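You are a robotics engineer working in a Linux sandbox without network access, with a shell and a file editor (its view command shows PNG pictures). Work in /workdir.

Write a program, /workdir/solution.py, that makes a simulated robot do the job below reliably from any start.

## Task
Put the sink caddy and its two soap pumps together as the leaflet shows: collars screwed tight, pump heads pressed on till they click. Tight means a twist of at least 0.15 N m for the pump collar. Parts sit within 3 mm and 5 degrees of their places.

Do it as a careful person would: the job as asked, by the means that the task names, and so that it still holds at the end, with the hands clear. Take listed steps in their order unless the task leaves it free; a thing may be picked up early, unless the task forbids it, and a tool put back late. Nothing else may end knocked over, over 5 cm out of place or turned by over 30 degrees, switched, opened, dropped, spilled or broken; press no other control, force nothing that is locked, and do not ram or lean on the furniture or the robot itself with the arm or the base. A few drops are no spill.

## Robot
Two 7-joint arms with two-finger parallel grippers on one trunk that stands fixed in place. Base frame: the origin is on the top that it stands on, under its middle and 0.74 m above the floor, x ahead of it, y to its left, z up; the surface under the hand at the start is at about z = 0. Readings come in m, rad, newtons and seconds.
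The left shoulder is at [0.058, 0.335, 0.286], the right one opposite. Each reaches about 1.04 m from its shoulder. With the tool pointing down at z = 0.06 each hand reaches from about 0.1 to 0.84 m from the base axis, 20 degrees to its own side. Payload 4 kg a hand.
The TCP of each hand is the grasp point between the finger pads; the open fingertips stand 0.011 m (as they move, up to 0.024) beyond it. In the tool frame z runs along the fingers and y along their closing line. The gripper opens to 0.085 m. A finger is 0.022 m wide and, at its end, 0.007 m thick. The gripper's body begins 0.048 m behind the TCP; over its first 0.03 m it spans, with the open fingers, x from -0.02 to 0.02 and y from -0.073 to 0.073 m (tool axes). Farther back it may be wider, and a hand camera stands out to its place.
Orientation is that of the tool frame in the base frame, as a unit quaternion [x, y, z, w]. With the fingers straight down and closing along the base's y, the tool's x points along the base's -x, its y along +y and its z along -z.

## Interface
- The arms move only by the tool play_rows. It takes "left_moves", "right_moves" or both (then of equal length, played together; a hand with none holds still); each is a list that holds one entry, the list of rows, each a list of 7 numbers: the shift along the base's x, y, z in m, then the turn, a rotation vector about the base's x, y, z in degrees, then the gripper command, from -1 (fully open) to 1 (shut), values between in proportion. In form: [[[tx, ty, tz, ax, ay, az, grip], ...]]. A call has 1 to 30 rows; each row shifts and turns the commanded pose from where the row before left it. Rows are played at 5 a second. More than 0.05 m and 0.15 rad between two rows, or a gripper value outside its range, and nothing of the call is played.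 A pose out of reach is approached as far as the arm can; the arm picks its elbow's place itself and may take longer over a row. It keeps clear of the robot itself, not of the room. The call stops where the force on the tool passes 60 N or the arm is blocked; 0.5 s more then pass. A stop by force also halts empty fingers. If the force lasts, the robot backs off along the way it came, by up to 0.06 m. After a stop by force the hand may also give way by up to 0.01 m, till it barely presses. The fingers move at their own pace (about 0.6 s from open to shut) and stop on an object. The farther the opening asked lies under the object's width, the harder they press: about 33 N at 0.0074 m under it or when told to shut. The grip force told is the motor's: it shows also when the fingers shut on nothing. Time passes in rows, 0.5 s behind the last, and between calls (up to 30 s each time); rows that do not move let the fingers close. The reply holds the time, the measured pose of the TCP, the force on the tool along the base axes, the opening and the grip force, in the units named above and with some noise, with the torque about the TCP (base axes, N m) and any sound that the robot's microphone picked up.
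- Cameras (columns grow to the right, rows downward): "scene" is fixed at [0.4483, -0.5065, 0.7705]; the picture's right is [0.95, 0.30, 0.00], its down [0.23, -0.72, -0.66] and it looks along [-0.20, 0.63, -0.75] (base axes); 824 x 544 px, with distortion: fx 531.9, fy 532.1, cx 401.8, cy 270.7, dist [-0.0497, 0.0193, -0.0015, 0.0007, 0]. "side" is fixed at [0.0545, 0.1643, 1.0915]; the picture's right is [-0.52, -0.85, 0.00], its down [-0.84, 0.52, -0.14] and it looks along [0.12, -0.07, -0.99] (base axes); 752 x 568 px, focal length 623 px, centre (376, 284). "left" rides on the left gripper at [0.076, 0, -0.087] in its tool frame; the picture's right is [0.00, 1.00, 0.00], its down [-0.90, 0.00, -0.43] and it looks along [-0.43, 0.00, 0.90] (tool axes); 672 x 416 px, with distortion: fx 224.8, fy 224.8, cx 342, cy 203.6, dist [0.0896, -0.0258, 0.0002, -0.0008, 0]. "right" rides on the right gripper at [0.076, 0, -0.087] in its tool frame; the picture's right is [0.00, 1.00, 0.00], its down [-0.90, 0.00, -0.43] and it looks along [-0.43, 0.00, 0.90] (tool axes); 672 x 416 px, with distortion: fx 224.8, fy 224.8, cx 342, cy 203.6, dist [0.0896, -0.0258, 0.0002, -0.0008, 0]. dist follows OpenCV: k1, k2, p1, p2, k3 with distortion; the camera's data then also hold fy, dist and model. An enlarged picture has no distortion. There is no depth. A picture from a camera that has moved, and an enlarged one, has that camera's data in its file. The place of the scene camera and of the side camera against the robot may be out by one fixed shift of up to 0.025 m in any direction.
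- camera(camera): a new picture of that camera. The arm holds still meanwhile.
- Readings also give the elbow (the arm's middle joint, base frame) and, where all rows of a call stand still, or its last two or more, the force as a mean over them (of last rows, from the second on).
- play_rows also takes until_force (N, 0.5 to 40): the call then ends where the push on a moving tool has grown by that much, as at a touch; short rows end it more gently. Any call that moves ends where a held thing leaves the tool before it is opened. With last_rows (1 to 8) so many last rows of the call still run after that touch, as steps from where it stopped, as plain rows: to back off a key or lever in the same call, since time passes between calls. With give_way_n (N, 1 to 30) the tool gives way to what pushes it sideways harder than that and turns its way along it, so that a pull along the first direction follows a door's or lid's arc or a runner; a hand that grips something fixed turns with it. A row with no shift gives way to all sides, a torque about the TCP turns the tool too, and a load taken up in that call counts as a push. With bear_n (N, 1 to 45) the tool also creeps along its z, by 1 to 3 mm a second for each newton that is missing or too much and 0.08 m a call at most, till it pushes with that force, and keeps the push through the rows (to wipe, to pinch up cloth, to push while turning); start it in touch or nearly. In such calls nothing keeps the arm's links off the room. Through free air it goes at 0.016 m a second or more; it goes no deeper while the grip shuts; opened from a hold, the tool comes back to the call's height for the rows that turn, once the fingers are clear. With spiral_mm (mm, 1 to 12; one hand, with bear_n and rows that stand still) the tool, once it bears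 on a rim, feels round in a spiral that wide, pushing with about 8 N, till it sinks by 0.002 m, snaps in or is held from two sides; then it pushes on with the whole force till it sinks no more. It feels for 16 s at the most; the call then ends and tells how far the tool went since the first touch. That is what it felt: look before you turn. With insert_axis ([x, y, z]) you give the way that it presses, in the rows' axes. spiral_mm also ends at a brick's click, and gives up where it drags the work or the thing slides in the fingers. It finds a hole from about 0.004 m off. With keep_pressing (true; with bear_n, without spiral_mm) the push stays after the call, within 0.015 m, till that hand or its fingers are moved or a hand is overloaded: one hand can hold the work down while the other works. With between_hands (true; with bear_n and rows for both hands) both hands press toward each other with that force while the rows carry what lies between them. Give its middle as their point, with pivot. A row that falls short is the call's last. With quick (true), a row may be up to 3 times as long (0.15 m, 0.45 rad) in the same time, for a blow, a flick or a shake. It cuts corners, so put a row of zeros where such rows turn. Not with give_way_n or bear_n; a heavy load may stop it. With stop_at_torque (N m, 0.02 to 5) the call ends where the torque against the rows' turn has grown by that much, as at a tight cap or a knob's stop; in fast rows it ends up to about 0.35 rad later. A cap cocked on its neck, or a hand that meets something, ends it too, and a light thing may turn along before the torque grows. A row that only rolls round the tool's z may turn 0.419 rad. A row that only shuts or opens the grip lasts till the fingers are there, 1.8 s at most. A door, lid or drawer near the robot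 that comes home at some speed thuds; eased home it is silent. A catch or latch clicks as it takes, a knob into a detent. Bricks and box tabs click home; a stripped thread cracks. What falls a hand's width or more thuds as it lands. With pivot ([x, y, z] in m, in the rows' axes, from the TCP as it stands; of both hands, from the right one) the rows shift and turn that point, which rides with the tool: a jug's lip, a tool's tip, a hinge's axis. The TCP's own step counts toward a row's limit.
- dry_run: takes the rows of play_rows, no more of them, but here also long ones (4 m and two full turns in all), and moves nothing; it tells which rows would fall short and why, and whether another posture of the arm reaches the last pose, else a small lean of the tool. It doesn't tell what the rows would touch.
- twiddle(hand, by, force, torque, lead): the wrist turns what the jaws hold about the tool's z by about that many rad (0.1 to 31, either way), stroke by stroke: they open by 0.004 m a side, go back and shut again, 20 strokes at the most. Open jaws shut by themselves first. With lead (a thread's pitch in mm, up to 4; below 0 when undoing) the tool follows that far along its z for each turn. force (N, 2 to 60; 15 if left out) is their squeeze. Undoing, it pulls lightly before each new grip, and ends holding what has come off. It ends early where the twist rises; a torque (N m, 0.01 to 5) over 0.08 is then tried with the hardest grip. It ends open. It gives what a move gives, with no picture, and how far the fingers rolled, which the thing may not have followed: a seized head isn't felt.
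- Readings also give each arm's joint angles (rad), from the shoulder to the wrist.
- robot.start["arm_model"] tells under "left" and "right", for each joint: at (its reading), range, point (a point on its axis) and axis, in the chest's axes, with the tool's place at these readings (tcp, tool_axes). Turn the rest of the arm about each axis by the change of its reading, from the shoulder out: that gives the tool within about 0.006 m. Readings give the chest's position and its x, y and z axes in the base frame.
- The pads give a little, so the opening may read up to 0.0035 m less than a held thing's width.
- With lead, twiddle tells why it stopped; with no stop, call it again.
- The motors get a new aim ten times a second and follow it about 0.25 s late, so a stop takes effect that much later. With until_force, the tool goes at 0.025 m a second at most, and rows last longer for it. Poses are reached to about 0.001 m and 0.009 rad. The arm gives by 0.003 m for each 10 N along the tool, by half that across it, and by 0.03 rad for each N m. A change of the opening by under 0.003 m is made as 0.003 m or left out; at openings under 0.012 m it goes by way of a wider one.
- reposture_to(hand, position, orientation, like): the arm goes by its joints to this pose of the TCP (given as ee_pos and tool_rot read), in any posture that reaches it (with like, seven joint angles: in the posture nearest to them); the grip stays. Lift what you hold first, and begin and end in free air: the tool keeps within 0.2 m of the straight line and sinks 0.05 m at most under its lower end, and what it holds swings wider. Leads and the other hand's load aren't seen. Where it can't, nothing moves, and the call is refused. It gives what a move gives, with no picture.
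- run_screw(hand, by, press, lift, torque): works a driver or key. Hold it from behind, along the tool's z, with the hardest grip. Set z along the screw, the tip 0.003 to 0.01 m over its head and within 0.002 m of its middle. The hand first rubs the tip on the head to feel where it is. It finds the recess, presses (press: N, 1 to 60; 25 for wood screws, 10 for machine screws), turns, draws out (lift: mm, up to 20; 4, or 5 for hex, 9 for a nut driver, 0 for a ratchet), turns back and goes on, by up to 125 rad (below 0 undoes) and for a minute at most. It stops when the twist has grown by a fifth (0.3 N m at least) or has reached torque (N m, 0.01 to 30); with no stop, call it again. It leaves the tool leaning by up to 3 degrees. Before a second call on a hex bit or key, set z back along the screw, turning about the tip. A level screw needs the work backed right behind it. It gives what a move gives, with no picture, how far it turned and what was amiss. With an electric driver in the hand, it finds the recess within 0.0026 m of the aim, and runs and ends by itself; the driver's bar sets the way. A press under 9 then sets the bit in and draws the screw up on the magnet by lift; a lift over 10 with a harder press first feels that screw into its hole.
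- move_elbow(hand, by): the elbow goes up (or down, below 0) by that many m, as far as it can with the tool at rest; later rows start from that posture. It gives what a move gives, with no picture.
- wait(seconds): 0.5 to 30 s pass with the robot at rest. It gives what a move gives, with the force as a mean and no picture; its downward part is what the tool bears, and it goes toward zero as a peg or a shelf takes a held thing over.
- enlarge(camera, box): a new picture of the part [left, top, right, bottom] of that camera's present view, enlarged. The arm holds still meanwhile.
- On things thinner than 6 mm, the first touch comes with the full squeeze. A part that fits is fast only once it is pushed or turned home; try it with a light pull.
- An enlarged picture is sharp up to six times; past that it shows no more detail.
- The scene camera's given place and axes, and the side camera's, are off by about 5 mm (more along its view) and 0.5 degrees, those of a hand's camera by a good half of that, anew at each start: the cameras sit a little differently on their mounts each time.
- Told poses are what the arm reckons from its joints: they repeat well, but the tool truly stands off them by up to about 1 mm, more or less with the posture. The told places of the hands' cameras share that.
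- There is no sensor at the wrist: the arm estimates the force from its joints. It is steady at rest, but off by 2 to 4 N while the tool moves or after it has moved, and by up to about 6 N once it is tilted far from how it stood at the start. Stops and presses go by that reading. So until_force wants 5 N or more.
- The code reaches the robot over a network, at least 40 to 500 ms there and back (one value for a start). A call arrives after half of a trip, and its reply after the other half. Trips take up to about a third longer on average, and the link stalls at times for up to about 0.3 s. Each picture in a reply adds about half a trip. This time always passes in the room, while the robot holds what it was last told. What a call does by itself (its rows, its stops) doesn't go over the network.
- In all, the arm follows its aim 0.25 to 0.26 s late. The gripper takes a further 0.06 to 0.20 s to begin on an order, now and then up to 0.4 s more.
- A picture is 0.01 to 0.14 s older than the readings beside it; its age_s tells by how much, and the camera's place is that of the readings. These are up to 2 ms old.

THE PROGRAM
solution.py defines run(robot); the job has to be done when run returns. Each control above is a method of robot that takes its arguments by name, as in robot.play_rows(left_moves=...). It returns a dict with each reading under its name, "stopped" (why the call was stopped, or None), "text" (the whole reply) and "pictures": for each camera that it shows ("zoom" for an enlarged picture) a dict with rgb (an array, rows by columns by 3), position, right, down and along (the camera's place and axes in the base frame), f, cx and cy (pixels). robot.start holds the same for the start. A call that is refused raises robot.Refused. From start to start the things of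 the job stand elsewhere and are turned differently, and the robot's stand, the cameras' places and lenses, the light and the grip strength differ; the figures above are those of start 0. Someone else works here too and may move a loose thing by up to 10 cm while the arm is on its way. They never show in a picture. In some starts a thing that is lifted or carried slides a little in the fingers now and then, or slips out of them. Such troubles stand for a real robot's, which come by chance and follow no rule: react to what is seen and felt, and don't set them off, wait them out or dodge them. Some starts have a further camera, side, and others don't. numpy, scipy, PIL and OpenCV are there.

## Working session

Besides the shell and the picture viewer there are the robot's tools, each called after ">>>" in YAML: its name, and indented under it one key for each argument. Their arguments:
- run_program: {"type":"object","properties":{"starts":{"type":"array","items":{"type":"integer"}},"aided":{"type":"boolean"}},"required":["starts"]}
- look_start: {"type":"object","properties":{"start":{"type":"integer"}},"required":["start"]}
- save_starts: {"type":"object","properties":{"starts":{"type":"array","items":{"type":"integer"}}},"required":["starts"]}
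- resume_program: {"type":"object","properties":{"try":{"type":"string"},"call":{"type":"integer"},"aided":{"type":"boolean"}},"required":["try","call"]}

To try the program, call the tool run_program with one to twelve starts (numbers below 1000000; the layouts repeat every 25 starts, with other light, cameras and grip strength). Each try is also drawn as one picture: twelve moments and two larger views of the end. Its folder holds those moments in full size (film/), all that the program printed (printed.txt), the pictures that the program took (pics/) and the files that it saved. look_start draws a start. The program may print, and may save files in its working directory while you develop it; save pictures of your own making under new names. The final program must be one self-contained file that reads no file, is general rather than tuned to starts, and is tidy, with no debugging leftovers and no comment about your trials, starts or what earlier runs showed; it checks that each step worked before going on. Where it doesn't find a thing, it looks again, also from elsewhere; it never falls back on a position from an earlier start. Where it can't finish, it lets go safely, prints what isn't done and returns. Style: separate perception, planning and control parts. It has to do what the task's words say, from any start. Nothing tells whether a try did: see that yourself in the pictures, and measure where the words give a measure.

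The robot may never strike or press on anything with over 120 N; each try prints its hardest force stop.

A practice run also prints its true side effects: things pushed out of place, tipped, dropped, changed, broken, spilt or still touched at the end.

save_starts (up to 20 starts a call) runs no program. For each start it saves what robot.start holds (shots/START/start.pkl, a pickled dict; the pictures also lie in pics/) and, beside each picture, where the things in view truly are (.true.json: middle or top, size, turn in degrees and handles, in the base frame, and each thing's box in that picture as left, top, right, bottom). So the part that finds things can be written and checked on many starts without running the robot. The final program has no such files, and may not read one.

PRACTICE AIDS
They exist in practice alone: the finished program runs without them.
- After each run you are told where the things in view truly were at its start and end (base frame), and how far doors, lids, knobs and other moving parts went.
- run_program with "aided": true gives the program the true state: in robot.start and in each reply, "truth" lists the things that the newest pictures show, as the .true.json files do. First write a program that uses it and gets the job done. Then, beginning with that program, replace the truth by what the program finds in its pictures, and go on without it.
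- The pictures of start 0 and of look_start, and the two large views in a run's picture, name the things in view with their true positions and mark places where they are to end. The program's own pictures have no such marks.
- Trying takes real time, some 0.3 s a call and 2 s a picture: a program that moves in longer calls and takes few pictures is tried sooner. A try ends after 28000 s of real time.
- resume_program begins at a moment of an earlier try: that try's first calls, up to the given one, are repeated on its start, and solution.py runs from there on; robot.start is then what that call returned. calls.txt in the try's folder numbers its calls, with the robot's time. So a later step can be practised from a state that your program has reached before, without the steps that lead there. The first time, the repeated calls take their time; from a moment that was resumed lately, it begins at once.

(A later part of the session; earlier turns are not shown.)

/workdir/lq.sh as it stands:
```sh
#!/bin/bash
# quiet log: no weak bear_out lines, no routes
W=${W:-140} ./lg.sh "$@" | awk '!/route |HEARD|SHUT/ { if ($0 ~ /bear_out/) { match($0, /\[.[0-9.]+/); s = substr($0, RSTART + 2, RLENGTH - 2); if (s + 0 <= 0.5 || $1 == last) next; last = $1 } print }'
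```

```bash
cd /workdir; cat src/60_planning.py src/65_views.py
```

```text
# ======================================================================================
# Planning: grasps, clearance and paths
# ======================================================================================

TRAVEL_HEIGHT = 0.135
TRAVEL_GAP = 0.02
FINGER_PLAY = 0.014
RELEASE_PLAY = 0.007
PUSHING_OPENING = 0.002
PITCHES = np.radians([0, 15, -15, 30, -30, 45, -45, 60, -60, 75, -75, 90, -90, 105, -105, 120, -120, 135, -135,
                      150, -150, 180])


class Trouble(Exception):
    """Something did not go as planned."""


def pad_centre(width):
    """The point of the tool frame about which the pads hold a part of this width."""
    return UP * (fingertip(width) - 0.008)


def grasp(shape, hold, pitch, side):
    """The tool's pose, in a part's frame, whose fingers reach down to the height `hold`."""
    axes, height = tool_axes(side, pitch), hold + 0.008 * abs(math.cos(pitch)) + 0.011 * abs(math.sin(pitch))
    return Pose(UP * height - axes @ pad_centre(shape.width), axes)


def pinch(point, beyond, width, axes):
    """The tool's pose, and the width, for fingers that close on a point of a part and reach `beyond` it."""
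    return Pose(point + axes[:, 2] * (beyond - fingertip(width)), axes), width


def over_table(tool, width, height):
    """The tool's pose, raised if need be till the fingertips are so high over the table."""
    tips = hand_balls(width)[:FINGERTIP_BALLS]
    return tool.raised(max(0.0, height - (tool.apply(tips[:, :3])[:, 2] - tips[:, 3]).min()))


def endwise_grasps(shape):
    """Pinches of a lying part by its top and its foot, for where there is no room on both sides of it."""
    for along, sign in itertools.product(map(heading, np.arange(24) * math.pi / 12), (1, -1)):
        yield pinch(shape.middle, 0.006, shape.height, np.c_[np.cross(sign * UP, along), sign * UP, along])


def fallen_head_grasps():
    """A fallen head cannot be stood up in its usual grasp: it is rolled from its top onto a flank by its skirt,
    and from there onto its foot while it is pinched between its spout's tip and its back."""
    def by_skirt(side, pitch):
        return pinch(UP * (0.001 + 0.007 * math.cos(pitch) ** 2), 0.004, 0.022, tool_axes(side, pitch))

    for down in (math.atan2(y, x) for x, y, _ in HEAD.undersides[2:]):
        between_ends = 0.0135 * heading(down - math.copysign(math.pi / 2, down)) + 0.0027 * heading(down) + 0.019 * UP
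        for side, sign in ((down, -1), (down + math.pi, 1)):
            for pitch in np.radians(np.arange(90, 150, 15)):
                yield by_skirt(side, sign * pitch)
            for pitch in np.radians(np.arange(15, 120, 15)):
                yield pinch(between_ends, 0.008, 0.053, tool_axes(side, sign * pitch))
    for side, pitch in itertools.product(np.arange(12) * math.pi / 6, np.radians([180, 155, -155])):
        yield by_skirt(side, pitch)


@functools.cache
def grasps_of(shape):
    """Rows of (tool pose, width, cost, family); grasps of one family cannot be told apart once the part is held."""
    sides = np.radians([0, 15, -15, 30, -30, 180, 165, -165, 150, -150]) if shape is HEAD else shape.turns()
    rows = [(grasp(shape, hold, pitch, side), shape.width, 0.3 * rank + (shape is HEAD) * 2 * abs(math.sin(side)),
             (hold, pitch, side * (shape is HEAD)))
            for rank, hold in enumerate(shape.holds) for pitch in PITCHES for side in sides
            if shape is not HEAD or abs(pitch) < 1.6]
    rows += [(*pinch(UP * height, min(width / 2, 0.012), width, tool_axes(side, pitch)), 2.0, (height, pitch))
             for height, width in shape.waists for pitch in np.radians([90, -90, 70, -70, 110, -110]) for side in sides]
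    others = [*(endwise_grasps(shape) if shape in (PLUNGER, COLLAR, HEAD, CUP) else ()),
              *(fallen_head_grasps() if shape is HEAD else ())]
    return rows + [(tool, width, 2.0, family) for family, (tool, width) in enumerate(others)]


class Berth:
    """Where a part is to be left: its pose there, and how far it slides straight down into it if it is a seat."""

    def __init__(self, shape, pose, depth=None):
        self.shape, self.pose, self.depth, self.is_seat = shape, pose, depth or 0.01, depth is not None


class Dock:
    """Where one hand takes or leaves a part: its pose there, how it sits in the hand and across what width, and the way out.

    The way leads straight up by `depth` and then along `out`, until the part has come up by `rise`.
    """

    def __init__(self, arm, shape, pose, in_hand, width, depth, cost=0.0, family=None):
        self.arm, self.shape, self.pose, self.in_hand, self.width = arm, shape, pose, in_hand, width
        self.depth, self.cost, self.family, self.out = depth, cost, family, UP
        self.tool = pose @ in_hand.inverse()
        self.rise = max(TRAVEL_HEIGHT - pose.p[2] - (shape.corners @ pose.R[2]).min(), depth + 0.05)

    def above(self, height):
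        return self.tool.shifted(UP * min(height, self.depth) + self.out * max(height - self.depth, 0))

    @property
    def hover(self):
        return self.above(self.rise)

    def follow(self, part):
        """Keeps the open hand's aim on a part that is found a little off."""
        change, centre = part.pose @ self.pose.inverse(), pad_centre(self.width)
        axes = (change.R if part.leaning else turn(UP, change.yaw)) @ self.tool.R
        self.pose, self.tool = part.pose, Pose(change.apply(self.tool.apply(centre)) - axes @ centre, axes)

    def reseat(self, pose, in_hand):
        """Aims the held part anew at a pose, or at the turn of it that looks the same and is nearest."""
        twist = (pose.inverse() @ self.tool @ in_hand).yaw
        left_over = wrap(twist, 2 * math.pi / self.shape.repeats) if self.shape.repeats else 0.0
        self.pose, self.in_hand = pose.spun(twist - left_over), in_hand
        self.tool = self.pose @ in_hand.inverse()


class Planner:
    """Finds grasps, places and paths that keep clear of everything known."""

    def __init__(self, world, arms):
        self.world, self.arms = world, arms
        self.random = np.random.default_rng(0)
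        self.refused = []
        self.visited = {arm.side: [] for arm in arms}
        self.working = None
        self.aside = {}

    # ---- clearance ----

    @staticmethod
    def body(arm, q, opening, load=None, tool=None):
        """Centres, radii and least gaps of the balls that cover hand, load and links at these joint angles."""
        p, R, joints, _ = arm.kinematics.forward(q)
        if tool:
            p, R = tool.p[None], tool.R[None]
        balls = hand_balls(opening)
        if load is not None:
            balls = np.r_[balls, np.c_[load, np.zeros(len(load)), np.full(len(load), 0.001)]]
        links = [joints[:, 1] + s * (joints[:, 3] - joints[:, 1]) for s in (0.45, 0.6, 0.75, 0.9)]
        links += [joints[:, 3] + s * (joints[:, 5] - joints[:, 3]) for s in np.linspace(0, 1, 7)]
        centres = np.concatenate([p[:, None] + balls[:, :3] @ R.transpose(0, 2, 1), np.stack(links, 1)], 1)
        return (centres, np.r_[balls[:, 3], np.full(len(links), LINK_RADIUS + 0.008)],
                np.r_[balls[:, 4], np.full(len(links), 0.012)])

    def other(self, arm):
        return self.arms[1 - self.arms.index(arm)]

    def gaps(self, arm, q, opening, load=None, ignore=(), other_arm=False):
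        """Each ball's room to spare toward the obstacles, and its height over the table.

        The other arm counts where it is now if `other_arm` is set, and else where it stands aside."""
        centres, radii, least = self.body(arm, q, opening, load)
        distance, other = self.world.distance(centres, ignore), self.other(arm)
        joints = other.joints if other_arm else self.aside.get(other.side)
        if joints is not None:
            balls, sizes, _ = self.body(other, joints[None], other.opening)
            big = sizes > 0.011
            apart = spatial.distance.cdist(centres.reshape(-1, 3), balls[0, big]) - sizes[big] - 0.02
            distance = np.minimum(distance, apart.min(1).reshape(distance.shape))
        return distance - radii - least, centres[..., 2] - radii - least

    def strain(self, arm, poses, opening, load=None, ignore=(), other_arm=False):
        """How awkward each pose is for this arm; infinite where it cannot be taken."""
        p, R = np.array([pose.p for pose in poses]), np.array([pose.R for pose in poses])
        cost = np.full(len(poses), np.inf)
        q, room = arm.kinematics.inverse(p, R)
        reached = np.flatnonzero(room > 0.04)
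        for rows in np.array_split(reached, 1 + len(reached) // 400) if len(reached) else ():
            gap, height = self.gaps(arm, q[rows], opening, load, ignore, other_arm)
            near = np.exp(-np.maximum(gap, 0) / 0.006)
            crowding = 0.03 * near.sum(1) + 0.4 * near[:, :FINGERTIP_BALLS].max(1) + 2 * near[:, FINGERTIP_BALLS:].max(1)
            posture = 2 * np.exp(-room[rows] / 0.15) + 0.6 * np.exp(-(q[rows, 1] / 0.15) ** 2)
            cost[rows] = np.where((gap.min(1) > 0) & (height.min(1) > -0.002), crowding + posture, np.inf)
        for side, pose in self.refused:
            if side == arm.side:
                cost += (np.linalg.norm(p - pose.p, axis=1) < 0.05) * (1 + 3 * (np.sum(R * pose.R, (1, 2)) > 2.8))
        return cost

    def refuse(self, arm, pose):
        """Makes a pose that did not work out, and those like it, a poorer choice."""
        self.refused.append((arm.side, pose))

    # ---- taking and leaving parts ----

    def rate(self, docks, play, ignore):
        """Those of one arm's docks of one width that it can reach and draw out of, cheapest first."""
        if not docks:
            return []
        arm, opening = docks[0].arm, min(docks[0].width + play, WIDEST_OPENING)

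        def passing(docks, share, weight):
            poses = [dock.above(dock.rise * share) for dock in docks]
            for dock, cost in zip(docks, self.strain(arm, poses, opening, ignore=ignore) if docks else ()):
                dock.cost += weight * cost
            return [dock for dock in docks if np.isfinite(dock.cost)]

        docks = passing(docks, 0, 1)
        for dock in list(docks):
            tilt = math.acos(min(1, -dock.tool.R[2, 2]))
            dock.cost += tilt * (1.2 if dock.tool.R[2, 0] > 0 else 1.6)
            if 0.2 < tilt < 1.25:
                docks.append(copy.copy(dock))
                docks[-1].out, docks[-1].cost = dock.tool.R[:, 2] / dock.tool.R[2, 2], dock.cost + 1
        for share in (1, 0.7, 0.45, 0.25, 0.1):
            docks = passing(docks, share, 0.2)
        return sorted((dock for dock in docks if dock.out is UP or self.carries_clear(dock, ignore)), key=lambda d: d.cost)

    def carries_clear(self, dock, ignore):
        corners = dock.in_hand.apply(dock.shape.corners)
        swept = [dock.above(height).apply(corners) for height in np.linspace(dock.depth + 0.01, dock.rise, 8)]
        return self.world.distance(np.array(swept), ignore).min() > 0.003

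    def picks(self, part):
        """The docks at which either arm can take a part, cheapest first."""
        return sorted((dock for arm in self.arms for dock in self.picks_by(arm, part)), key=lambda dock: dock.cost)

    def picks_by(self, arm, part):
        shape, depth = part.shape, 0.01
        while part.carrier and part.carrier.distance(part.corners + UP * depth).min() < 0.004:
            depth += 0.005
        docks = {}
        for tool, width, cost, family in grasps_of(shape):
            tool = part.pose @ tool
            if abs(tool.R[2, 1]) < (0.7 if part.leaning else 0.14) and tool.R[2, 2] < 0.05:
                tool = over_table(tool, width, 0.0015)
                cost += 0.3 * (arm is not self.working) + 0.05 * np.abs(tool.R - arm.pose.R).sum()
                dock = Dock(arm, shape, part.pose, tool.inverse() @ part.pose, width, depth, cost, family)
                docks.setdefault(width, []).append(dock)
        return [dock for alike in docks.values() for dock in self.rate(alike, FINGER_PLAY, (part,))]

    def puts(self, arm, in_hand, width, berth, ignore=()):
        """The docks at which this arm can leave a part that it holds like this, cheapest first."""
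        docks = [Dock(arm, berth.shape, berth.pose.spun(angle), in_hand, width, berth.depth)
                 for angle in berth.shape.turns() if width == berth.shape.width or not berth.is_seat]
        docks = [dock for dock in docks if abs(dock.tool.R[2, 1]) < 0.2 and dock.tool.R[2, 2] < 0.05]
        for dock in docks:
            dock.cost = 0.05 * np.abs(dock.tool.R - arm.pose.R).sum()
        return self.rate(docks, RELEASE_PLAY, ignore)

    def best_pick(self, part, berth, picks=None):
        """The cheapest pick after which the same hand can leave the part in the berth, and the cost of both."""
        best, least, tried = None, np.inf, set()
        for pick in picks or self.picks(part):
            if pick.cost < least and (pick.arm, pick.family) not in tried:
                tried.add((pick.arm, pick.family))
                puts = self.puts(pick.arm, pick.in_hand, pick.width, berth, (part,))
                if puts and pick.cost + puts[0].cost < least:
                    best, least = pick, pick.cost + puts[0].cost
        return best, least

    def free_spots(self, near, radius, ignore=()):
        """Points of the bare table with this much room around them; open ones near a point come first."""
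        room = self.world.room
        spots = room.ground[::3, ::3][(grown(room.hull, -8) & grown(room.bare, 4))[::3, ::3]]
        gap = np.minimum(self.world.distance(spots + UP * 0.015, ignore), self.world.distance(spots + UP * 0.1, ignore))
        cost = np.where(gap > radius, np.linalg.norm((spots - near)[:, :2], axis=1) - 4 * gap, np.inf)
        while cost.min() < np.inf:
            spot = spots[cost.argmin()]
            cost[np.linalg.norm(spots - spot, axis=1) < 0.07] = np.inf
            yield spot

    def resting_places(self, part, near):
        """Berths on the bare table: upright ones for a part that can stand, and lying ones for one that can lie."""
        shape = part.shape
        rests = [rest for rest in shape.rests if rest.R[2, 2] > -0.9 or part.pose.R[2, 2] < -0.9]
        for spot in itertools.islice(self.free_spots(near, min(shape.extent + 0.02, 0.07), (part,)), 14):
            for rest in rests:
                for yaw in [0.0] if abs(rest.R[2, 2]) > 0.99 and shape.repeats in (0, 4) else np.arange(6) * math.pi / 3:
                    pose = upright(spot, yaw) @ rest
                    if self.world.distance(pose.apply(shape.corners), (part,)).min() > 0.012:
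                        yield Berth(shape, pose)

    def prospect(self, part, berth, picks):
        """The cost of bringing a part to its berth. Where that takes more stops, it is guessed from how nearly
        a hand can take the part by its top."""
        guess = 32 + min((pick.cost + 20 * pick.in_hand.R[2, 2] for pick in picks), default=40)
        return min(self.best_pick(part, berth, picks)[1], guess)

    def detour(self, part, berth, picks):
        """One of the picks, and a place on the table from where the part can be taken anew and brought to its berth."""
        options, wanted = [], max(self.prospect(part, berth, picks) - 3, 10)
        for stop in self.resting_places(part, (part.pose.p + berth.pose.p) / 2) if picks else ():
            pick, cost = self.best_pick(part, stop, picks)
            if pick:
                self.world.lose(part)
                there = Part(part.shape, stop.pose)
                options.append((cost + self.prospect(there, berth, self.picks(there)), pick, stop))
                self.world.move(part, part.pose)
                if sum(option[0] < wanted for option in options) >= 3 or len(options) > 100:
                    break
        return min(options, key=lambda option: option[0])[1:] if options else (None, None)

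    def clearing(self, part):
        """A loose neighbour that keeps the hands from a part, with a pick for it and a berth farther off; or None."""
        def is_spared_by(neighbour):
            neighbour.known = False
            picks = self.picks(part)
            neighbour.known = True
            return bool(picks)

        gaps = {other: part.distance(other.corners).min() for other in self.world.placed
                if other is not part and not other.carrier and other.shape not in (CADDY, STAND)}
        for neighbour in sorted((n for n in gaps if gaps[n] < 0.1), key=lambda n: gaps[n] - is_spared_by(n)):
            picks = self.picks(neighbour)
            for stop in self.resting_places(neighbour, neighbour.pose.p) if picks else ():
                if part.distance(stop.pose.p) > 0.12 and stop.pose.R[2, 2] > neighbour.pose.R[2, 2] - 0.5:
                    pick, _ = self.best_pick(neighbour, stop, picks)
                    if pick:
                        return neighbour, pick, stop
        return None

    def pushing_docks(self, arm, part, way):
        """The docks at which an arm's shut fingers stand right behind a part and can push it along this way."""
        back = np.arange(0, 0.1, 0.002)[:, None] * -unit(way)
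        rear = (part.middle + back[part.distance(part.middle + back) < 0.004][-1]) * [1, 1, 0]
        leans = [np.eye(3), *(turn(heading(k * math.pi / 4), lean) for k in range(8) for lean in (0.3, 0.55, 0.8))]
        docks = []
        for gap, lean, side in itertools.product((0.008, 0.014), leans, np.arange(12) * math.pi / 6):
            tool = over_table(pinch(rear - gap * unit(way), 0, 0, lean @ tool_axes(side))[0], PUSHING_OPENING, 0.0025)
            docks.append(Dock(arm, part.shape, part.pose, tool.inverse() @ part.pose, PUSHING_OPENING, 0.01))
        docks = self.rate(docks, 0.0, ())
        for share in np.linspace(0.2, 1, 5):
            for height in (0, 0.04, 0.12) if share == 1 else (0,):
                poses = [dock.above(height).shifted(way * share) for dock in docks]
                costs = self.strain(arm, poses, PUSHING_OPENING, ignore=(part,)) if docks else ()
                docks = [dock for dock, cost in zip(docks, costs) if np.isfinite(cost)]
        return docks

    def shove(self, part):
        """A dock and a way for pushing a part that no hand can take to where one can; or None."""
        inland, options = grown(self.world.room.hull, -8), []
        gap = min(self.world.distance(part.corners, (part,)).min(), 0.003) - 0.002
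        self.world.lose(part)
        for length, bearing in itertools.product((0.05, 0.09, 0.15), np.arange(16) * math.pi / 8):
            way = length * heading(bearing)
            swept = part.corners + np.linspace(0, 1, 12)[:, None, None] * way
            if self.world.room.at(inland, part.middle + way) and self.world.distance(swept).min() > gap:
                picks = self.picks(Part(part.shape, part.pose.shifted(way)))
                options += [(pick.cost + 20 * length, way) for pick in picks[:1]]
        self.world.move(part, part.pose)
        for _, way in sorted(options, key=lambda option: option[0]):
            docks = [dock for arm in self.arms for dock in self.pushing_docks(arm, part, way)]
            if docks:
                return min(docks, key=lambda dock: dock.cost), way
        return None

    def stroke(self, arm, collar, opening):
        """The dock at which this arm begins its longest free clockwise turn of a collar, and that turn's angle."""
        bearing = math.atan2(*(collar.pose.p - arm.kinematics.shoulder)[1::-1])
        step = math.radians(10)
        tools = [upright(collar.pose.p) @ grasp(COLLAR, 0.004, 0.0, bearing - k * step) for k in range(-15, 16)]
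        cost = sum(self.strain(arm, [tool.raised(h) for tool in tools], opening, ignore=(collar,)) for h in (0, 0.04, 0.08))
        runs = [(count * step - 0.5 * cost[first:first + count + 1].mean(), first, count)
                for first in range(len(tools)) for count in range(3, 18) if first + count < len(tools)]
        merit, first, count = max(runs)
        return Dock(arm, COLLAR, collar.pose, tools[first].inverse() @ collar.pose, COLLAR.width, 0.025, 3 - merit), count * step

    # ---- paths ----

    def glide(self, a, b):
        """Joint angles at short steps from a to b."""
        return np.linspace(a, b, 3 + int(np.abs(b - a) @ [50, 50, 25, 35, 15, 15, 8]))

    def way_points(self, arm, goal):
        """Poses worth passing through on the way to a goal: near both ends, drawn in, and anywhere between."""
        post = arm.kinematics.shoulder * [1, 1, 0]
        poses, bearings = [], []
        for end in (arm.pose, goal):
            bearings.append(math.atan2(*(end.p - post)[1::-1]))
            poses += [end.raised(height) for height in (0.04, 0.08, 0.14, 0.22)]
            poses += [end.shifted(-end.R[:, 2] * back) for back in (0.05, 0.12)]
            poses += [Pose(post + heading(bearings[-1]) * reach + UP * 0.3, axes)
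                      for reach in (0.19, 0.23) for axes in (end.R, tool_axes(end.yaw))]
            for shift, spin in self.random.normal(size=(30, 2, 3)) * [[0.07, 0.07, 0.04], [0.15, 0.15, 0.6]]:
                poses.append(Pose(end.p + shift + UP * 0.04, Rotation.from_rotvec(spin).as_matrix() @ end.R))
        for _ in range(200):
            bearing = self.random.uniform(min(bearings) - 0.5, max(bearings) + 0.5)
            p = post + heading(bearing) * (0.15 + 0.44 * self.random.random() ** 1.5)
            axes = tool_axes(bearing + self.random.uniform(-2.6, 2.6))
            poses.append(Pose(p + UP * self.random.uniform(0.2, 0.48), axes))
        return poses + self.visited[arm.side][-30:]

    @staticmethod
    def shortest_way(nodes, linked):
        """Indices that lead from the first node to the second over near neighbours that are `linked`, or None."""
        lengths = spatial.distance.cdist(*[nodes * [0.4, 0.5, 0.2, 0.35, 0.2, 0.2, 0.1]] * 2) + 0.01
        near = lengths.argsort(1).argsort(1) < np.r_[50, 50, np.full(len(nodes) - 2, 14)][:, None]
        lengths *= near | near.T
        for _ in range(600):
            _, before = csgraph.dijkstra(lengths, indices=0, return_predecessors=True)
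            way = [1]
            while way[0] > 0:
                way.insert(0, before[way[0]])
            if way[0] < 0:
                return None
            broken = [(i, j) for i, j in zip(way, way[1:]) if not linked(i, j)]
            if not broken:
                return way
            for i, j in broken:
                lengths[i, j] = lengths[j, i] = 0
        return None

    def route(self, arm, goal):
        """Joint angles of the corners of a free path to the goal, or None."""
        last, room = arm.kinematics.solve(goal)
        nodes = np.array([arm.joints, last])

        def margins(q):
            gap, height = self.gaps(arm, q, arm.opening, arm.load, other_arm=True)
            return gap.min(1), height.min(1)

        end_gaps, end_heights = margins(nodes)
        if room <= 0 or end_gaps[1] < -0.003:
            return None

        def free(q):
            gap, height = margins(q)
            away = spatial.distance.cdist(arm.kinematics.forward(q)[0], [arm.pose.p, goal.p])
            return ((gap > np.minimum((end_gaps - 0.003 + 0.08 * away).min(1), TRAVEL_GAP))
                    & (height > np.minimum((end_heights + 0.3 * away).min(1), TRAVEL_HEIGHT) - 0.012))

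        @functools.cache
        def linked(i, j):
            return free(self.glide(nodes[i], nodes[j])).all()

        way = [0, 1]
        if not linked(0, 1):
            poses = self.way_points(arm, goal)
            q, room = arm.kinematics.inverse(np.array([w.p for w in poses]), np.array([w.R for w in poses]))
            q = q[(room > 0.06) & (np.abs(q[:, 1]) > 0.06)]
            nodes = np.r_[nodes, q[free(q)]]
            way = self.shortest_way(nodes, linked)
            if way is None:
                return None
        corners = [0]
        while corners[-1] != 1:
            corners.append(next(j for j in reversed(way) if linked(corners[-1], j)))
        self.visited[arm.side] += [Pose(*pose) for pose in zip(*arm.kinematics.forward(nodes[corners[:-1]])[:2])]
        return list(nodes[corners])

    def parking(self, arm):
        """Poses, best first, where an idle arm stands aside on its own side."""
        shoulder = arm.kinematics.shoulder
        outward = math.copysign(1, shoulder[1])
        options = [(bearing, reach, side) for bearing in np.radians([75, 90, 60, 110, 130, 45, 150, 25, 0])
                   for reach in (0.46, 0.4, 0.33, 0.2) for side in (0, -1.5, 1.5)]
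        poses = [Pose(shoulder * [1, 1, 0] + heading(outward * b) * r + UP * 0.36, tool_axes(outward * b + s))
                 for b, r, s in options]
        cost = self.strain(arm, poses, WIDEST_OPENING, arm.load) + [abs(b - 1.3) - 4 * r + 0.1 * abs(s) for b, r, s in options]
        cost += 6 * self.world.room.off_table(np.array([pose.p for pose in poses]))
        best = [poses[i] for i in np.argsort(cost)[:6] if np.isfinite(cost[i])]
        if best:
            self.aside[arm.side] = arm.kinematics.solve(best[0])[0]
        return best


# ======================================================================================
# Planning: where to look
# ======================================================================================

class Survey:
    """Chooses where to look next, so that the table within reach gets seen from several sides."""

    HEIGHT = 0.34

    def __init__(self, world, planner, eyes):
        self.world, self.planner = world, planner
        ground = world.room.ground[::3, ::3].reshape(-1, 3)
        reach = np.min([np.linalg.norm((ground - s)[:, :2], axis=1) for s in world.shoulders], 0)
        self.spots = ground[(reach < 0.8) & (world.robot_distance(ground + UP * 0.02) > 0.01)]
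        self.looks, self.used = np.zeros(len(self.spots)), set()
        self.options = []
        for arm in planner.arms:
            lens, camera = eyes.lenses[arm], eyes.mounts[arm]
            for bearing in np.radians(np.arange(-140, 141, 20)):
                for reach, side in itertools.product((0.19, 0.38, 0.47, 0.56), (-1.8, -0.9, 0, 0.9, 1.8)):
                    p = arm.kinematics.shoulder * [1, 1, 0] + heading(bearing) * reach + UP * self.HEIGHT
                    pose = Pose(p, tool_axes(bearing + side))
                    self.options.append((arm, pose, self.shown(lens, eyes.where(arm, self.spots, pose), pose @ camera)))

    def shown(self, lens, pixels, camera):
        """Which spots a picture shows above the fingers, steeply enough and past the robot's own body."""
        toward = camera.p - self.spots
        shown = lens.inside(pixels, 12) & (pixels[:, 1] < lens.size[1] * 0.56) & (unit(toward)[:, 2] > 0.66)
        rays = self.spots[shown, None] + toward[shown, None] * np.linspace(0.08, 0.8, 8)[:, None]
        shown[shown] = self.world.robot_distance(rays).min(1) > 0.01
        return shown

    def begin_anew(self):
        self.looks[:] = 0
        self.used.clear()

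    def note(self, picture):
        pixels = picture.project(self.spots)
        self.looks += self.shown(picture, pixels, picture.camera) & ~picture.lookup(picture.hidden, pixels)

    def distance_from(self, parts):
        return spatial.distance.cdist(self.spots[:, :2], [part.middle[:2] for part in parts]).min(1)

    def best_views(self, interest, wanted, least=5.0):
        """Views, best first, that add at least so much, for an interest in each spot and a number of looks wanted."""
        room = self.world.room
        near_table = room.at(grown(room.table, 3), self.spots)
        unknown = room.at(room.votes.sum(0) == 0, self.spots) & (self.spots @ room.wall[0] < room.wall[1])
        worth = interest * (near_table * (self.looks < wanted) * 0.4 ** self.looks + 0.1 * unknown * ~near_table)
        off_table = room.off_table(np.array([pose.p for _, pose, _ in self.options]))
        rated = []
        for index, (arm, pose, shown) in enumerate(self.options):
            gain = worth[shown].sum()
            if index not in self.used and gain > least and off_table[index] < (0.02 if pose.p @ room.wall[0] > 0.1 else 0.15):
                effort = 0.3 * np.linalg.norm(pose.p - arm.pose.p) + 0.02 * np.abs(pose.R - arm.pose.R).sum()
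                rated.append((gain * (1 - effort), index))
        for _, index in sorted(rated, reverse=True):
            arm, pose, _ = self.options[index]
            if self.planner.strain(arm, [pose], WIDEST_OPENING, arm.load, other_arm=True)[0] < 0.5:
                self.used.add(index)
                yield arm, pose
```

```bash
cd /workdir; cat lg.sh; grep -n "DROP\|FAILED" runs/026_start78/log.txt | cut -c1-120; W=170 ./lq.sh 026_start78 | awk '/DROP spring/{f=1} /FAILED spring/{print; exit} f' | grep -v " scan " | head -70
```

```text
#!/bin/bash
# lg.sh RUN [from call] [to call] : compact log
f=$(ls -d runs/$1*)/log.txt
awk -v a=${2:-0} -v b=${3:-99999} '($3+0>=a && $3+0<=b) && $3 ~ /^[0-9]+$/' $f | cut -c12- | sed -e 's/  */ /g' -e 's/stopped: stopped in row [0-9]* ([a-z]* hand): /STOP /' -e 's/the force on the tool changed by as much as was asked[^{]*/touch /' | cut -c1-${W:-150}
197:  894   58  328   626 DROP spring [0.2979 0.2675 0.1357]
284: 1227   79  488   946 FAILED spring for the green bottle
292: 1274   81  511   998 DROP plunger [ 0.0109 -0.1291  0.0295]
490: 1976  136  746  1566 DROP head [ 0.1869 -0.0051  0.1946]
667: 2311  187  894  1833 FAILED head for the amber bottle
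695: 2436  193  962  1967 DROP brush [0.1805 0.0912 0.0618]
 328 626 DROP spring [0.2979 0.2675 0.1357]
 331 629 TRUTH pump spring [ 0.135 -0.124 0.013] 0
 332 632 PRINT Setback: the spring slipped out of the right hand.
 338 640 m123 bear_out spring sup ['0.95'] change 1.1 -1.7 -0.3 0.0 -0.6 11.7 true tilt 90 centre err [ 0.9227 -0.1928 -0.4565]
 338 640 carved 11 (array([ 0.7133, -0.7009, 0. ]), np.float64(0.5381211622037922))
 338 640 STEP spring for the amber bottle
 339 645 dock get spring left [ 0.1367 -0.1233 -0.0001] tilt -0 cost 0.4
 349 676 m124 measure spring sup ['0.75'] change -2.3 0.1 -0.2 -0.2 0.0 0.0 err -0.1 -0.7 -0.4 yaw 0.0 tilt 0.2/0
 352 680 m125 measure spring sup ['0.76', '0.62'] change -0.2 0.4 -1.2 0.1 0.1 -0.0 err -0.3 -1.0 -1.6 yaw 0.0 tilt 0.3/0
 356 688 grip spring 0.0117
 358 692 dock put spring left [0.1202 0.0437 0.112 ] tilt -0 cost 1.4
 363 698 m126 measure barrel sup ['0.90'] change 2.3 -0.6 1.2 -0.5 -0.8 0.0 err 0.1 -0.5 -1.1 yaw 0.0 tilt 0.5/0
 366 702 m127 measure barrel sup ['0.90', '0.55'] change 0.0 -0.0 0.5 -0.1 0.1 -0.0 err 0.1 -0.5 -0.6 yaw 0.0 tilt 0.6/0
 373 716 confirm spring for the amber bottle [0. 0. 0.] yaw 0.0
 373 716 STEP spring for the green bottle
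 374 720 dock get cup left [0.23 0.34 0. ] tilt -30 cost 1.5
 378 728 m128 measure cup sup ['0.90'] change -1.4 -0.6 -0.2 -0.1 0.1 0.0 err -0.4 -0.6 -0.2 yaw 0.0 tilt 0.1/0
 381 732 m129 measure cup sup ['0.88', '0.80'] change 0.2 -0.2 0.7 -0.0 0.1 -0.0 err -0.1 -0.5 0.5 yaw 0.0 tilt 0.2/0
 386 741 grip cup 0.0513
 388 744 dock put cup left [0.29 0.58 0. ] tilt -30 cost 0.9
 391 749 m130 measure_held cup sup ['0.84'] change -0.3 0.0 0.1 0.0 0.5 -0.2 err -0.8 -0.1 0.6 yaw 0.0 tilt 0.5/0
 391 749 m131 measure_held cup sup ['0.93'] change -0.6 0.0 0.5 0.0 0.4 -0.1 err -1.4 -0.3 0.4 yaw 0.0 tilt 0.3/0
 393 756 STOP touch {'until_force': 6.0} [0.297 0.5811 0.0594] F [0.4, 0.5, 0.9]
 397 763 dock get spring right [0.2693 0.3863 0.0054] tilt 44 cost 1.6
 403 785 m132 measure spring sup ['0.74'] change 0.2 -0.3 -0.0 -0.0 -1.7 -1.4 true tilt 90 centre err [ 0.7119 -0.4813 -0.4851]
 406 790 m133 measure spring sup ['0.48', '0.64'] change -0.0 -0.6 0.2 -0.0 -0.9 -0.6 true tilt 90 centre err [ 0.072 -0.5579 -0.2453]
 411 799 grip spring 0.0000
 411 799 PRINT Setback: the fingers did not close on the spring.
 414 804 STEP spring for the green bottle
 415 806 dock get spring right [0.2689 0.386 0.0051] tilt -42 cost 3.9
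 418 818 m134 measure spring sup ['0.29'] change -6.2 1.9 0.5 0.0 -0.2 23.2 true tilt 90 centre err [ -7.1335 -11.148 0.2838]
 418 818 PRINT Setback: the spring is not where it was.
 422 821 m135 bear_out spring sup ['1.00'] change 0.2 0.3 0.0 -0.0 0.6 3.9 true tilt 90 centre err [ 0.93 -0.508 -0.1863]
 422 821 carved 12 (array([ 0.7071, -0.7071, 0. ]), np.float64(0.5374011537017762))
 422 821 STEP spring for the green bottle
 423 826 dock get spring left [0.287 0.3799 0.006 ] tilt -46 cost 3.6
 431 848 m136 measure spring sup ['0.88'] change 0.4 0.0 -0.8 -0.0 -2.4 -0.2 true tilt 90 centre err [ 0.6801 -0.1979 -1.003 ]
 434 852 m137 measure spring sup ['0.87', '0.93'] change 0.1 0.2 0.2 0.0 -0.8 0.8 true tilt 90 centre err [ 0.4774 -0.1684 -0.824 ]
 439 861 grip spring 0.0000
 439 861 PRINT Setback: the fingers did not close on the spring.
 442 865 STEP spring for the green bottle
 443 867 dock get spring left [0.2867 0.3803 0.0046] tilt -42 cost 9.0
 446 870 m138 measure spring sup ['0.09'] change -1.1 -0.3 0.1 -0.0 -0.3 -8.3 true tilt 90 centre err [-13.633 52.1217 -0.7115]
 446 870 PRINT Setback: the spring is not where it was.
 450 873 m139 bear_out spring sup ['0.99'] change 1.5 0.1 -0.5 0.0 1.4 -4.0 true tilt 90 centre err [ 0.7649 -0.7692 -0.6771]
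 450 873 verdict spring sup 0.99 tint 0.98 REJECTED
 452 873 m141 bear_out spring sup ['0.71'] change 11.8 -0.9 -0.7 0.0 0.3 -4.0 true tilt 90 centre err [ 2.7739 -4.8705 -0.8896]
 452 873 verdict spring sup 0.71 tint 0.95 REJECTED
 458 886 m144 bear_out spring sup ['0.52'] change -0.7 4.5 -0.1 0.0 0.2 -1.3 true tilt 90 centre err [423.7193 120.4882 -0.3462]
 458 886 verdict spring sup 0.52 tint 0.69 REJECTED
 459 886 verdict spring sup 0.48 tint 0.99 REJECTED
 460 886 verdict spring sup 0.49 tint 0.97 REJECTED
 465 896 verdict spring sup 0.48 tint 1.00 REJECTED
 472 906 m152 bear_out spring sup ['0.68'] change 3.5 -0.5 0.1 0.0 -0.4 25.3 true tilt 90 centre err [ 1.604 -5.8658 -0.1174]
 472 906 carved 16 (array([ 0.7071, -0.7071, 0. ]), np.float64(0.5374011537017762))
 472 906 STEP spring for the green bottle
 473 911 dock get spring right [0.2902 0.3437 0.0058] tilt 45 cost 1.9
 480 933 m153 measure spring sup ['0.68'] change -0.5 0.3 -0.0 0.0 0.2 0.1 true tilt 90 centre err [ 1.6581 -5.2934 -0.1519]
 483 937 m154 measure spring sup ['0.64', '0.51'] change -0.7 0.0 -0.3 -0.0 -0.9 -0.0 true tilt 90 centre err [ 1.3744 -4.6309 -0.4481]
 483 937 m155 measure spring sup ['0.54'] change -0.1 0.1 -0.0 0.0 -0.3 -0.1 true tilt 90 centre err [ 1.665 -5.1355 -0.1789]
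 488 946 grip spring 0.0000
 488 946 PRINT Setback: the fingers did not close on the spring.
 488 946 FAILED spring for the green bottle
```

```bash
cd /workdir; for f in runs/02[456]_*/log.txt; do awk -v f=$f '/dock get spring/{d=$0; z=$11; lying=0} /measure spring.*true tilt 9/{lying=1} /grip spring/{ if (lying) print f, d, "->", $NF }' $f; done | sed -e 's/  */ /g' | cut -c1-150; sed -n '/^SPRING/,/^[A-Z]* = /p' src/20_shapes.py; grep -n "def fingertip" -A32 src/*.py
```

```text
runs/025_start60/log.txt 713 59 331 470 dock get spring right [ 0.1459 -0.8655 0.0057] tilt 15 cost 0.7 -> 0.0116
runs/026_start75/log.txt 964 81 423 605 dock get spring left [ 0.2781 -0.0808 0.0058] tilt -16 cost 1.2 -> 0.0116
runs/026_start78/log.txt 1031 65 397 763 dock get spring right [0.2693 0.3863 0.0054] tilt 44 cost 1.6 -> 0.0000
runs/026_start78/log.txt 1089 68 423 826 dock get spring left [0.287 0.3799 0.006 ] tilt -46 cost 3.6 -> 0.0000
runs/026_start78/log.txt 1196 78 473 911 dock get spring right [0.2902 0.3437 0.0058] tilt 45 cost 1.9 -> 0.0000
runs/026_start81/log.txt 676 67 306 368 dock get spring left [ 0.3721 -0.2724 0.0048] tilt 14 cost 0.9 -> 0.0116
runs/026_start82/log.txt 890 78 396 501 dock get spring right [ 0.0261 -0.8316 0.0065] tilt 16 cost 0.6 -> 0.0115
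runs/026_start82/log.txt 1003 87 459 602 dock get spring right [ 0.2743 -0.6635 0.0057] tilt -0 cost 0.9 -> 0.0115
runs/026_start84/log.txt 913 101 353 564 dock get spring right [ 0.4001 -0.4101 0.0059] tilt 31 cost 1.6 -> 0.0112
SPRING = Shape("spring", {"steel": turned((0, 5.8), (25.5, 5.8))}, turned((0, 5), (25.5, 5)),
               width=0.012, holds=(0.014,), undersides=(FOOT, SIDE))
PLUNGER = Shape("plunger", {"white": turned((0, 6.2), (11.8, 6.2)), "black": turned((11.8, 4), (53.4, 4), (54.3, 3.1))},
src/20_shapes.py:228:def fingertip(opening):
src/20_shapes.py-229-    """How far the fingertips stand beyond the TCP at this opening."""
src/20_shapes.py-230-    return 0.0244 - 0.057 * (1 - math.sqrt(1 - ((opening / 2 - 0.006) / 0.057) ** 2))
src/20_shapes.py-231-
src/20_shapes.py-232-
src/20_shapes.py-233-@functools.lru_cache(maxsize=32)
src/20_shapes.py-234-def hand_balls(opening):
src/20_shapes.py-235-    """Balls (x, y, z, radius, least gap) in the tool frame that cover the hand, the fingertips first."""
src/20_shapes.py-236-    tip, y = fingertip(opening), opening / 2
src/20_shapes.py-237-    elbow = (0.060 + 0.08 * opening, -0.063 - 0.34 * opening)
src/20_shapes.py-238-    ends, balls = [], [(0, 0, -0.069, 0.02, 0.003), (0, 0, -0.115, 0.04, 0.006), (0.08, 0, -0.099, 0.024, 0.006),
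src/20_shapes.py-239-                       (0.05, 0, -0.11, 0.02, 0.006), (-0.046, 0, -0.105, 0.024, 0.004)]
src/20_shapes.py-240-    balls += [(0, 0, z, 0.045, 0.008) for z in (-0.15, -0.19, -0.23, -0.27)]
src/20_shapes.py-241-    for side in (-1, 1):
src/20_shapes.py-242-        ends += [(x, side * (y + 0.0035), tip - 0.0035, 0.0035, 0.0007) for x in (-0.0075, 0, 0.0075)]
src/20_shapes.py-243-        balls += [(0, side * 0.025, -0.08, 0.02, 0.003), (0.06, side * 0.025, -0.153, 0.026, 0.006)]
src/20_shapes.py-244-        for x in (-1, 1):
src/20_shapes.py-245-            ends += [(x * 0.005, side * (y + 0.007), tip - 0.013, 0.007, 0.001)]
src/20_shapes.py-246-            balls += [(x * 0.005, side * (y + 0.007), tip - back, 0.007, 0.001) for back in (0.023, 0.033)]
src/20_shapes.py-247-            balls += [(x * 0.01, side * (y + 0.02), tip - 0.046, 0.012, 0.002),
src/20_shapes.py-248-                      (x * 0.008, side * (y / 2 + 0.01), -0.045, 0.012, 0.002),
src/20_shapes.py-249-                      (x * 0.008, side * (y + 0.02 + elbow[0]) / 2, (tip - 0.046 + elbow[1]) / 2, 0.012, 0.002),
src/20_shapes.py-250-                      (x * 0.008, side * (elbow[0] - 0.003), elbow[1], 0.012, 0.002)]
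src/20_shapes.py-251-    return np.array(ends + balls)
src/20_shapes.py-252-
src/20_shapes.py-253-
src/20_shapes.py-254-def rod_distance(p, a, b):
src/20_shapes.py-255-    """Distance to the line from a to b."""
src/20_shapes.py-256-    a, along = np.asarray(a, float), np.subtract(b, a)
src/20_shapes.py-257-    share = np.clip((p - a) @ along / (along @ along), 0, 1)
src/20_shapes.py-258-    return np.linalg.norm(p - a - share[..., None] * along, axis=-1)
src/20_shapes.py-259-
src/20_shapes.py-260-
```

```bash
cd /workdir; sed -n '100,226p' src/20_shapes.py; cat dev/sim_rest.py dev/fmt.sh
```

```text
    def hull(self):
        return self.pose.apply(self.solid.hull())

    def corners(self):
        return self.pose.apply(self.solid.corners())

    def lines(self, eye, spacing, hollow=False):
        for points, along, crispness in self.solid.lines(self.pose.inverse().apply(eye), spacing, hollow):
            yield self.pose.apply(points), along @ self.pose.R.T, crispness


def turned(*profile):
    """The drums of a turned form, from (height, radius) pairs in millimetres."""
    return [Drum(a[0] / 1000, b[0] / 1000, a[1] / 1000, b[1] / 1000) for a, b in zip(profile, profile[1:]) if b[0] > a[0]]


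class Shape:
    """A kind of part, standing on the origin of its own frame.

    `pieces` gives its solids by colour and `hollows` what is cut out of them. `repeats` is how often it
    looks the same in one turn about z (0: it is round). The fingers take it across `width`, reaching
    down to one of the heights in `holds`; to shift it they may also take it at one of its `waists`, each a
    height and a width. It can lie on the table with one of `undersides` pointing down.
    """

    def __init__(self, name, pieces, hollows=(), repeats=0, width=None, holds=(), waists=(), undersides=(FOOT,)):
        self.name, self.hollows, self.repeats, self.width, self.holds = name, hollows, repeats, width, holds
        self.waists, self.undersides = waists, undersides
        self.solids = [solid for solids in pieces.values() for solid in solids]
        self.colours = [colour for colour, solids in pieces.items() for _ in solids]
        self.hulls = [solid.hull() for solid in self.solids]
        self.corners = np.unique(np.concatenate([solid.corners() for solid in self.solids]).round(5), axis=0)
        self.height = self.corners[:, 2].max()
        self.middle = UP * self.height / 2
        self.extent = np.linalg.norm(self.corners - self.middle, axis=1).max() + 0.002

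    def distance(self, p):
        return functools.reduce(np.minimum, (solid.distance(p) for solid in self.solids))

    def contains(self, p, depth=0.0002):
        inside = self.distance(p) < -depth
        for hollow in self.hollows:
            inside[inside] = hollow.distance(p[inside] - UP * depth) > depth
        return inside

    def turns(self, count=36):
        """The turns about z that leave the part looking the same."""
        return np.arange(self.repeats or count) * 2 * math.pi / (self.repeats or count)

    def rests(self):
        """The poses in which it rests on the table with its middle over the origin."""
        turns = [Rotation.align_vectors([-UP], [down])[0].as_matrix() for down in self.undersides]
        return [Pose([*-(R @ self.middle)[:2], -(np.concatenate(self.hulls) @ R[2]).min()], R) for R in turns]

    def flesh(self):
        """For each colour, a few points spread through the pieces of that colour that no other colour covers."""
        points = np.random.default_rng(0).uniform(self.corners.min(0), self.corners.max(0), (20000, 3))
        within = {colour: np.min([s.distance(points) for s, c in zip(self.solids, self.colours) if c == colour], 0)
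                  for colour in self.colours}
        covered = np.sum([distance < 0.006 for distance in within.values()], 0) > 1
        flesh = {colour: points[(distance < -0.0015) & ~covered][:12] for colour, distance in within.items()}
        return {colour: points for colour, points in flesh.items() if len(points)}


class Group(Shape):
    """Several shapes that stand together, each at its pose."""

    def __init__(self, members, repeats):
        self.members, pieces = members, {}
        for shape, pose in members:
            for colour, solid in zip(shape.colours, shape.solids):
                pieces.setdefault(colour, []).append(Placed(solid, pose))
        hollows = [Placed(hollow, pose) for shape, pose in members for hollow in shape.hollows]
        super().__init__(members[0][0].name, pieces, hollows, repeats=repeats)

    def contains(self, p, depth=0.0002):
        return np.any([shape.contains((p - pose.p) @ pose.R, depth) for shape, pose in self.members], 0)


def bottle(colour):
    body = Block((-0.0261, -0.0261, 0), (0.0261, 0.0261, 0.086), 0.0045)
    return Shape(colour + " bottle", {colour: [body, *turned((86, 12), (92, 12), (93, 13.1), (103, 13.1), (104, 12))]},
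                 turned((70, 9.7), (104, 9.7)), repeats=4, width=0.052, holds=(0.060, 0.048),
                 waists=((0.018, 0.052), (0.04, 0.052)), undersides=(FOOT, SIDE))


POCKET = 0.076
CADDY = Shape("caddy", {"grey": [Block((-0.116, -0.04, 0), (0.116, 0.04, 0.036), 0.004)]},
              [Block((x - 0.027, -0.027, 0.008), (x + 0.027, 0.027, 0.036)) for x in (-POCKET, POCKET)]
              + turned((8, 27), (36, 27)), repeats=2, width=0.08, holds=(0.008,))
AMBER_BOTTLE = bottle("amber")
GREEN_BOTTLE = bottle("green")
BARREL = Shape("barrel", {"white": turned((0, 2.55), (55, 2.55), (62, 8.7), (94.5, 8.7), (94.5, 12.5), (96.6, 12.5),
                                          (96.6, 8.65), (107.3, 8.65))},
               turned((64, 6.6), (107.3, 6.6)), width=0.0175, holds=(0.099,), waists=((0.075, 0.0175),),
               undersides=((1, 0, -0.105),))
SPRING = Shape("spring", {"steel": turned((0, 5.8), (25.5, 5.8))}, turned((0, 5), (25.5, 5)),
               width=0.012, holds=(0.014,), undersides=(FOOT, SIDE))
PLUNGER = Shape("plunger", {"white": turned((0, 6.2), (11.8, 6.2)), "black": turned((11.8, 4), (53.4, 4), (54.3, 3.1))},
                width=0.008, holds=(0.030, 0.039), waists=((0.004, 0.0124),), undersides=(FOOT, (1, 0, 0.05)))
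COLLAR = Shape("collar", {"black": turned((0, 16.6), (16, 16.6), (16, 16.2), (26.3, 16.2), (30, 14))},
               turned((0, 14), (28, 14), (28, 4.65), (30, 4.65)), width=0.033, holds=(0.008,), undersides=(FOOT, SIDE, TOP))
HEAD = Shape("head", {"black": [*turned((0, 11), (11.5, 11), (15.6, 13), (22, 13), (23.7, 11.55)),
                                Block((0.008, -0.0039, 0.0154), (0.04, 0.0039, 0.0222), 0.0012)]},
             turned((0, 5.6), (1.5, 4.2), (11, 4.2)), repeats=1, width=0.026, holds=(0.004,),
             undersides=(FOOT, TOP, (0.23, 0.97, -0.13), (0.23, -0.97, -0.13)))
CUP = Shape("cup", {"mirror": turned((0, 26), (47.6, 26))}, turned((2, 24.2), (47.6, 24.2)),
            width=0.052, holds=(0.035, 0.02), undersides=(FOOT, SIDE, TOP))
BRUSH = Shape("brush", {"wood": turned((0, 21.4), (28, 18.6), (28, 21), (37.2, 21), (43.8, 10.8), (56.2, 10.8),
                                       (63.3, 16.5), (72.5, 16.5), (80, 12))},
              width=0.0325, holds=(0.058,), waists=((0.031, 0.042),), undersides=(FOOT, (1, 0, 0.05)))
STAND = Shape("stand", {"wood": [Block((-0.09, -0.03, 0), (0.09, 0.03, 0.01)), Block((0, -0.022, 0), (0.088, 0.022, 0.076)),
                                 Block((-0.084, -0.022, 0), (-0.004, 0.022, 0.024))]}, repeats=1)
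STAND_SEATS = [(BARREL, Pose((0.022, 0, 0.018))), (BARREL, Pose((0.0665, 0, 0.018))),
               (PLUNGER, Pose((-0.0245, 0, 0.014))), (PLUNGER, Pose((-0.0645, 0, 0.014)))]
FULL_STAND = Group([(STAND, Pose()), *STAND_SEATS], repeats=1)

WIDEST_OPENING = 0.085
FINGERTIP_BALLS = 10
PAD_EDGES = np.array([
    [(11, 49.0, -25.5), (11, 49.0, 4.5)], [(11, 44.0, -25.5), (11, 44.0, 4.5)], [(11, 42.5, -25.5), (11, 42.5, 4.5)],
    [(-11, 42.5, -23.0), (-11, 42.5, 4.5)], [(-5, 42.5, 11.0), (5, 42.5, 11.0)], [(10, 42.5, -26.5), (-2, 42.5, -26.5)],
    [(11, 44.2, -26.5), (11, 48.6, -26.5)], [(11, 43.0, 7.45), (11, 48.0, 7.45)]]) / 1000

"""sim: one step from a fallen part at a random spot near the way between its place and the caddy"""
from sim import *
import sim
def case(k, index, rest, seed):
    rng = np.random.default_rng(seed)
    def change(job):
        def carry_out():
            job.place_caddy()
            for step in job.steps[:index]:
                part = step.part = job.spares(step)[0]; part.carrier = step.carrier; job.world.move(part, step.home); step.done = True
            step = job.steps[index]; spares = job.spares(step); part = spares[0]
            for other in spares[1:]: job.world.parts.remove(other)
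            start = part.pose.p * [1, 1, 0]; part.carrier = None; part.known = False
            for _ in range(300):
                spot = start + rng.uniform() ** 2 * (step.home.p * [1, 1, 0] - start) + np.r_[rng.normal(size=2) * 0.04, 0]
                pose = upright(spot, rng.uniform(0, 6.3)) @ step.shape.rests[rest]
                if job.world.distance(pose.apply(step.shape.corners)).min() > 0.001 and job.world.room.off_table(spot) == 0: break
            job.world.move(part, pose); gap = job.world.distance(part.corners, (part,)).min()
            print("CASE", k, step.name, "rest", rest, "seed", seed, spot[:2], "gap %.3f" % gap, end=" ")
            def search():
                if job.inspector.phantoms: raise Trouble("lost")
                print("PUSHED", end=" "); job.world.move(part, part.pose)
            job.search = search
            job.PATIENCE = 2
            job.persist(job.next_step); print("OK", end=" ")
        job.carry_out = carry_out; job.stand_clear = lambda: None
    simulate(k, change)
CASES = dict(bottle=(1, 1), barrel=(3, 0), spring=(5, 1), plunger=(7, 1), collar_side=(9, 1), collar_top=(9, 2), head_top=(11, 1), head_side=(11, 2), head_side2=(11, 3), cup_side=(12, 1), cup_top=(12, 2), brush=(13, 1))
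if __name__ == "__main__":
    for name in sys.argv[1].split(","):
        for a in sys.argv[2:]:
            k, seed = map(int, (a + ":0").split(":")[:2]); case(k, *CASES[name], seed + 100 * k)
cat "$@" | sed -e "s/{'rows.*//" -e "s/for the [a-z]* bottle//g" -e "s/seed [0-9]*//" -e "s/([0-9.]*)//g" | grep -v -E "^ *$|lost|FAILED" | paste -sd' ' | sed -e "s/CASE/\n/g" -e "s/  */ /g" | sed -e "s/ done [0-9]* t [0-9]* cpu / c/" -e "s/Setback: no hand can get at the/NOHAND/" | cut -c1-170
```

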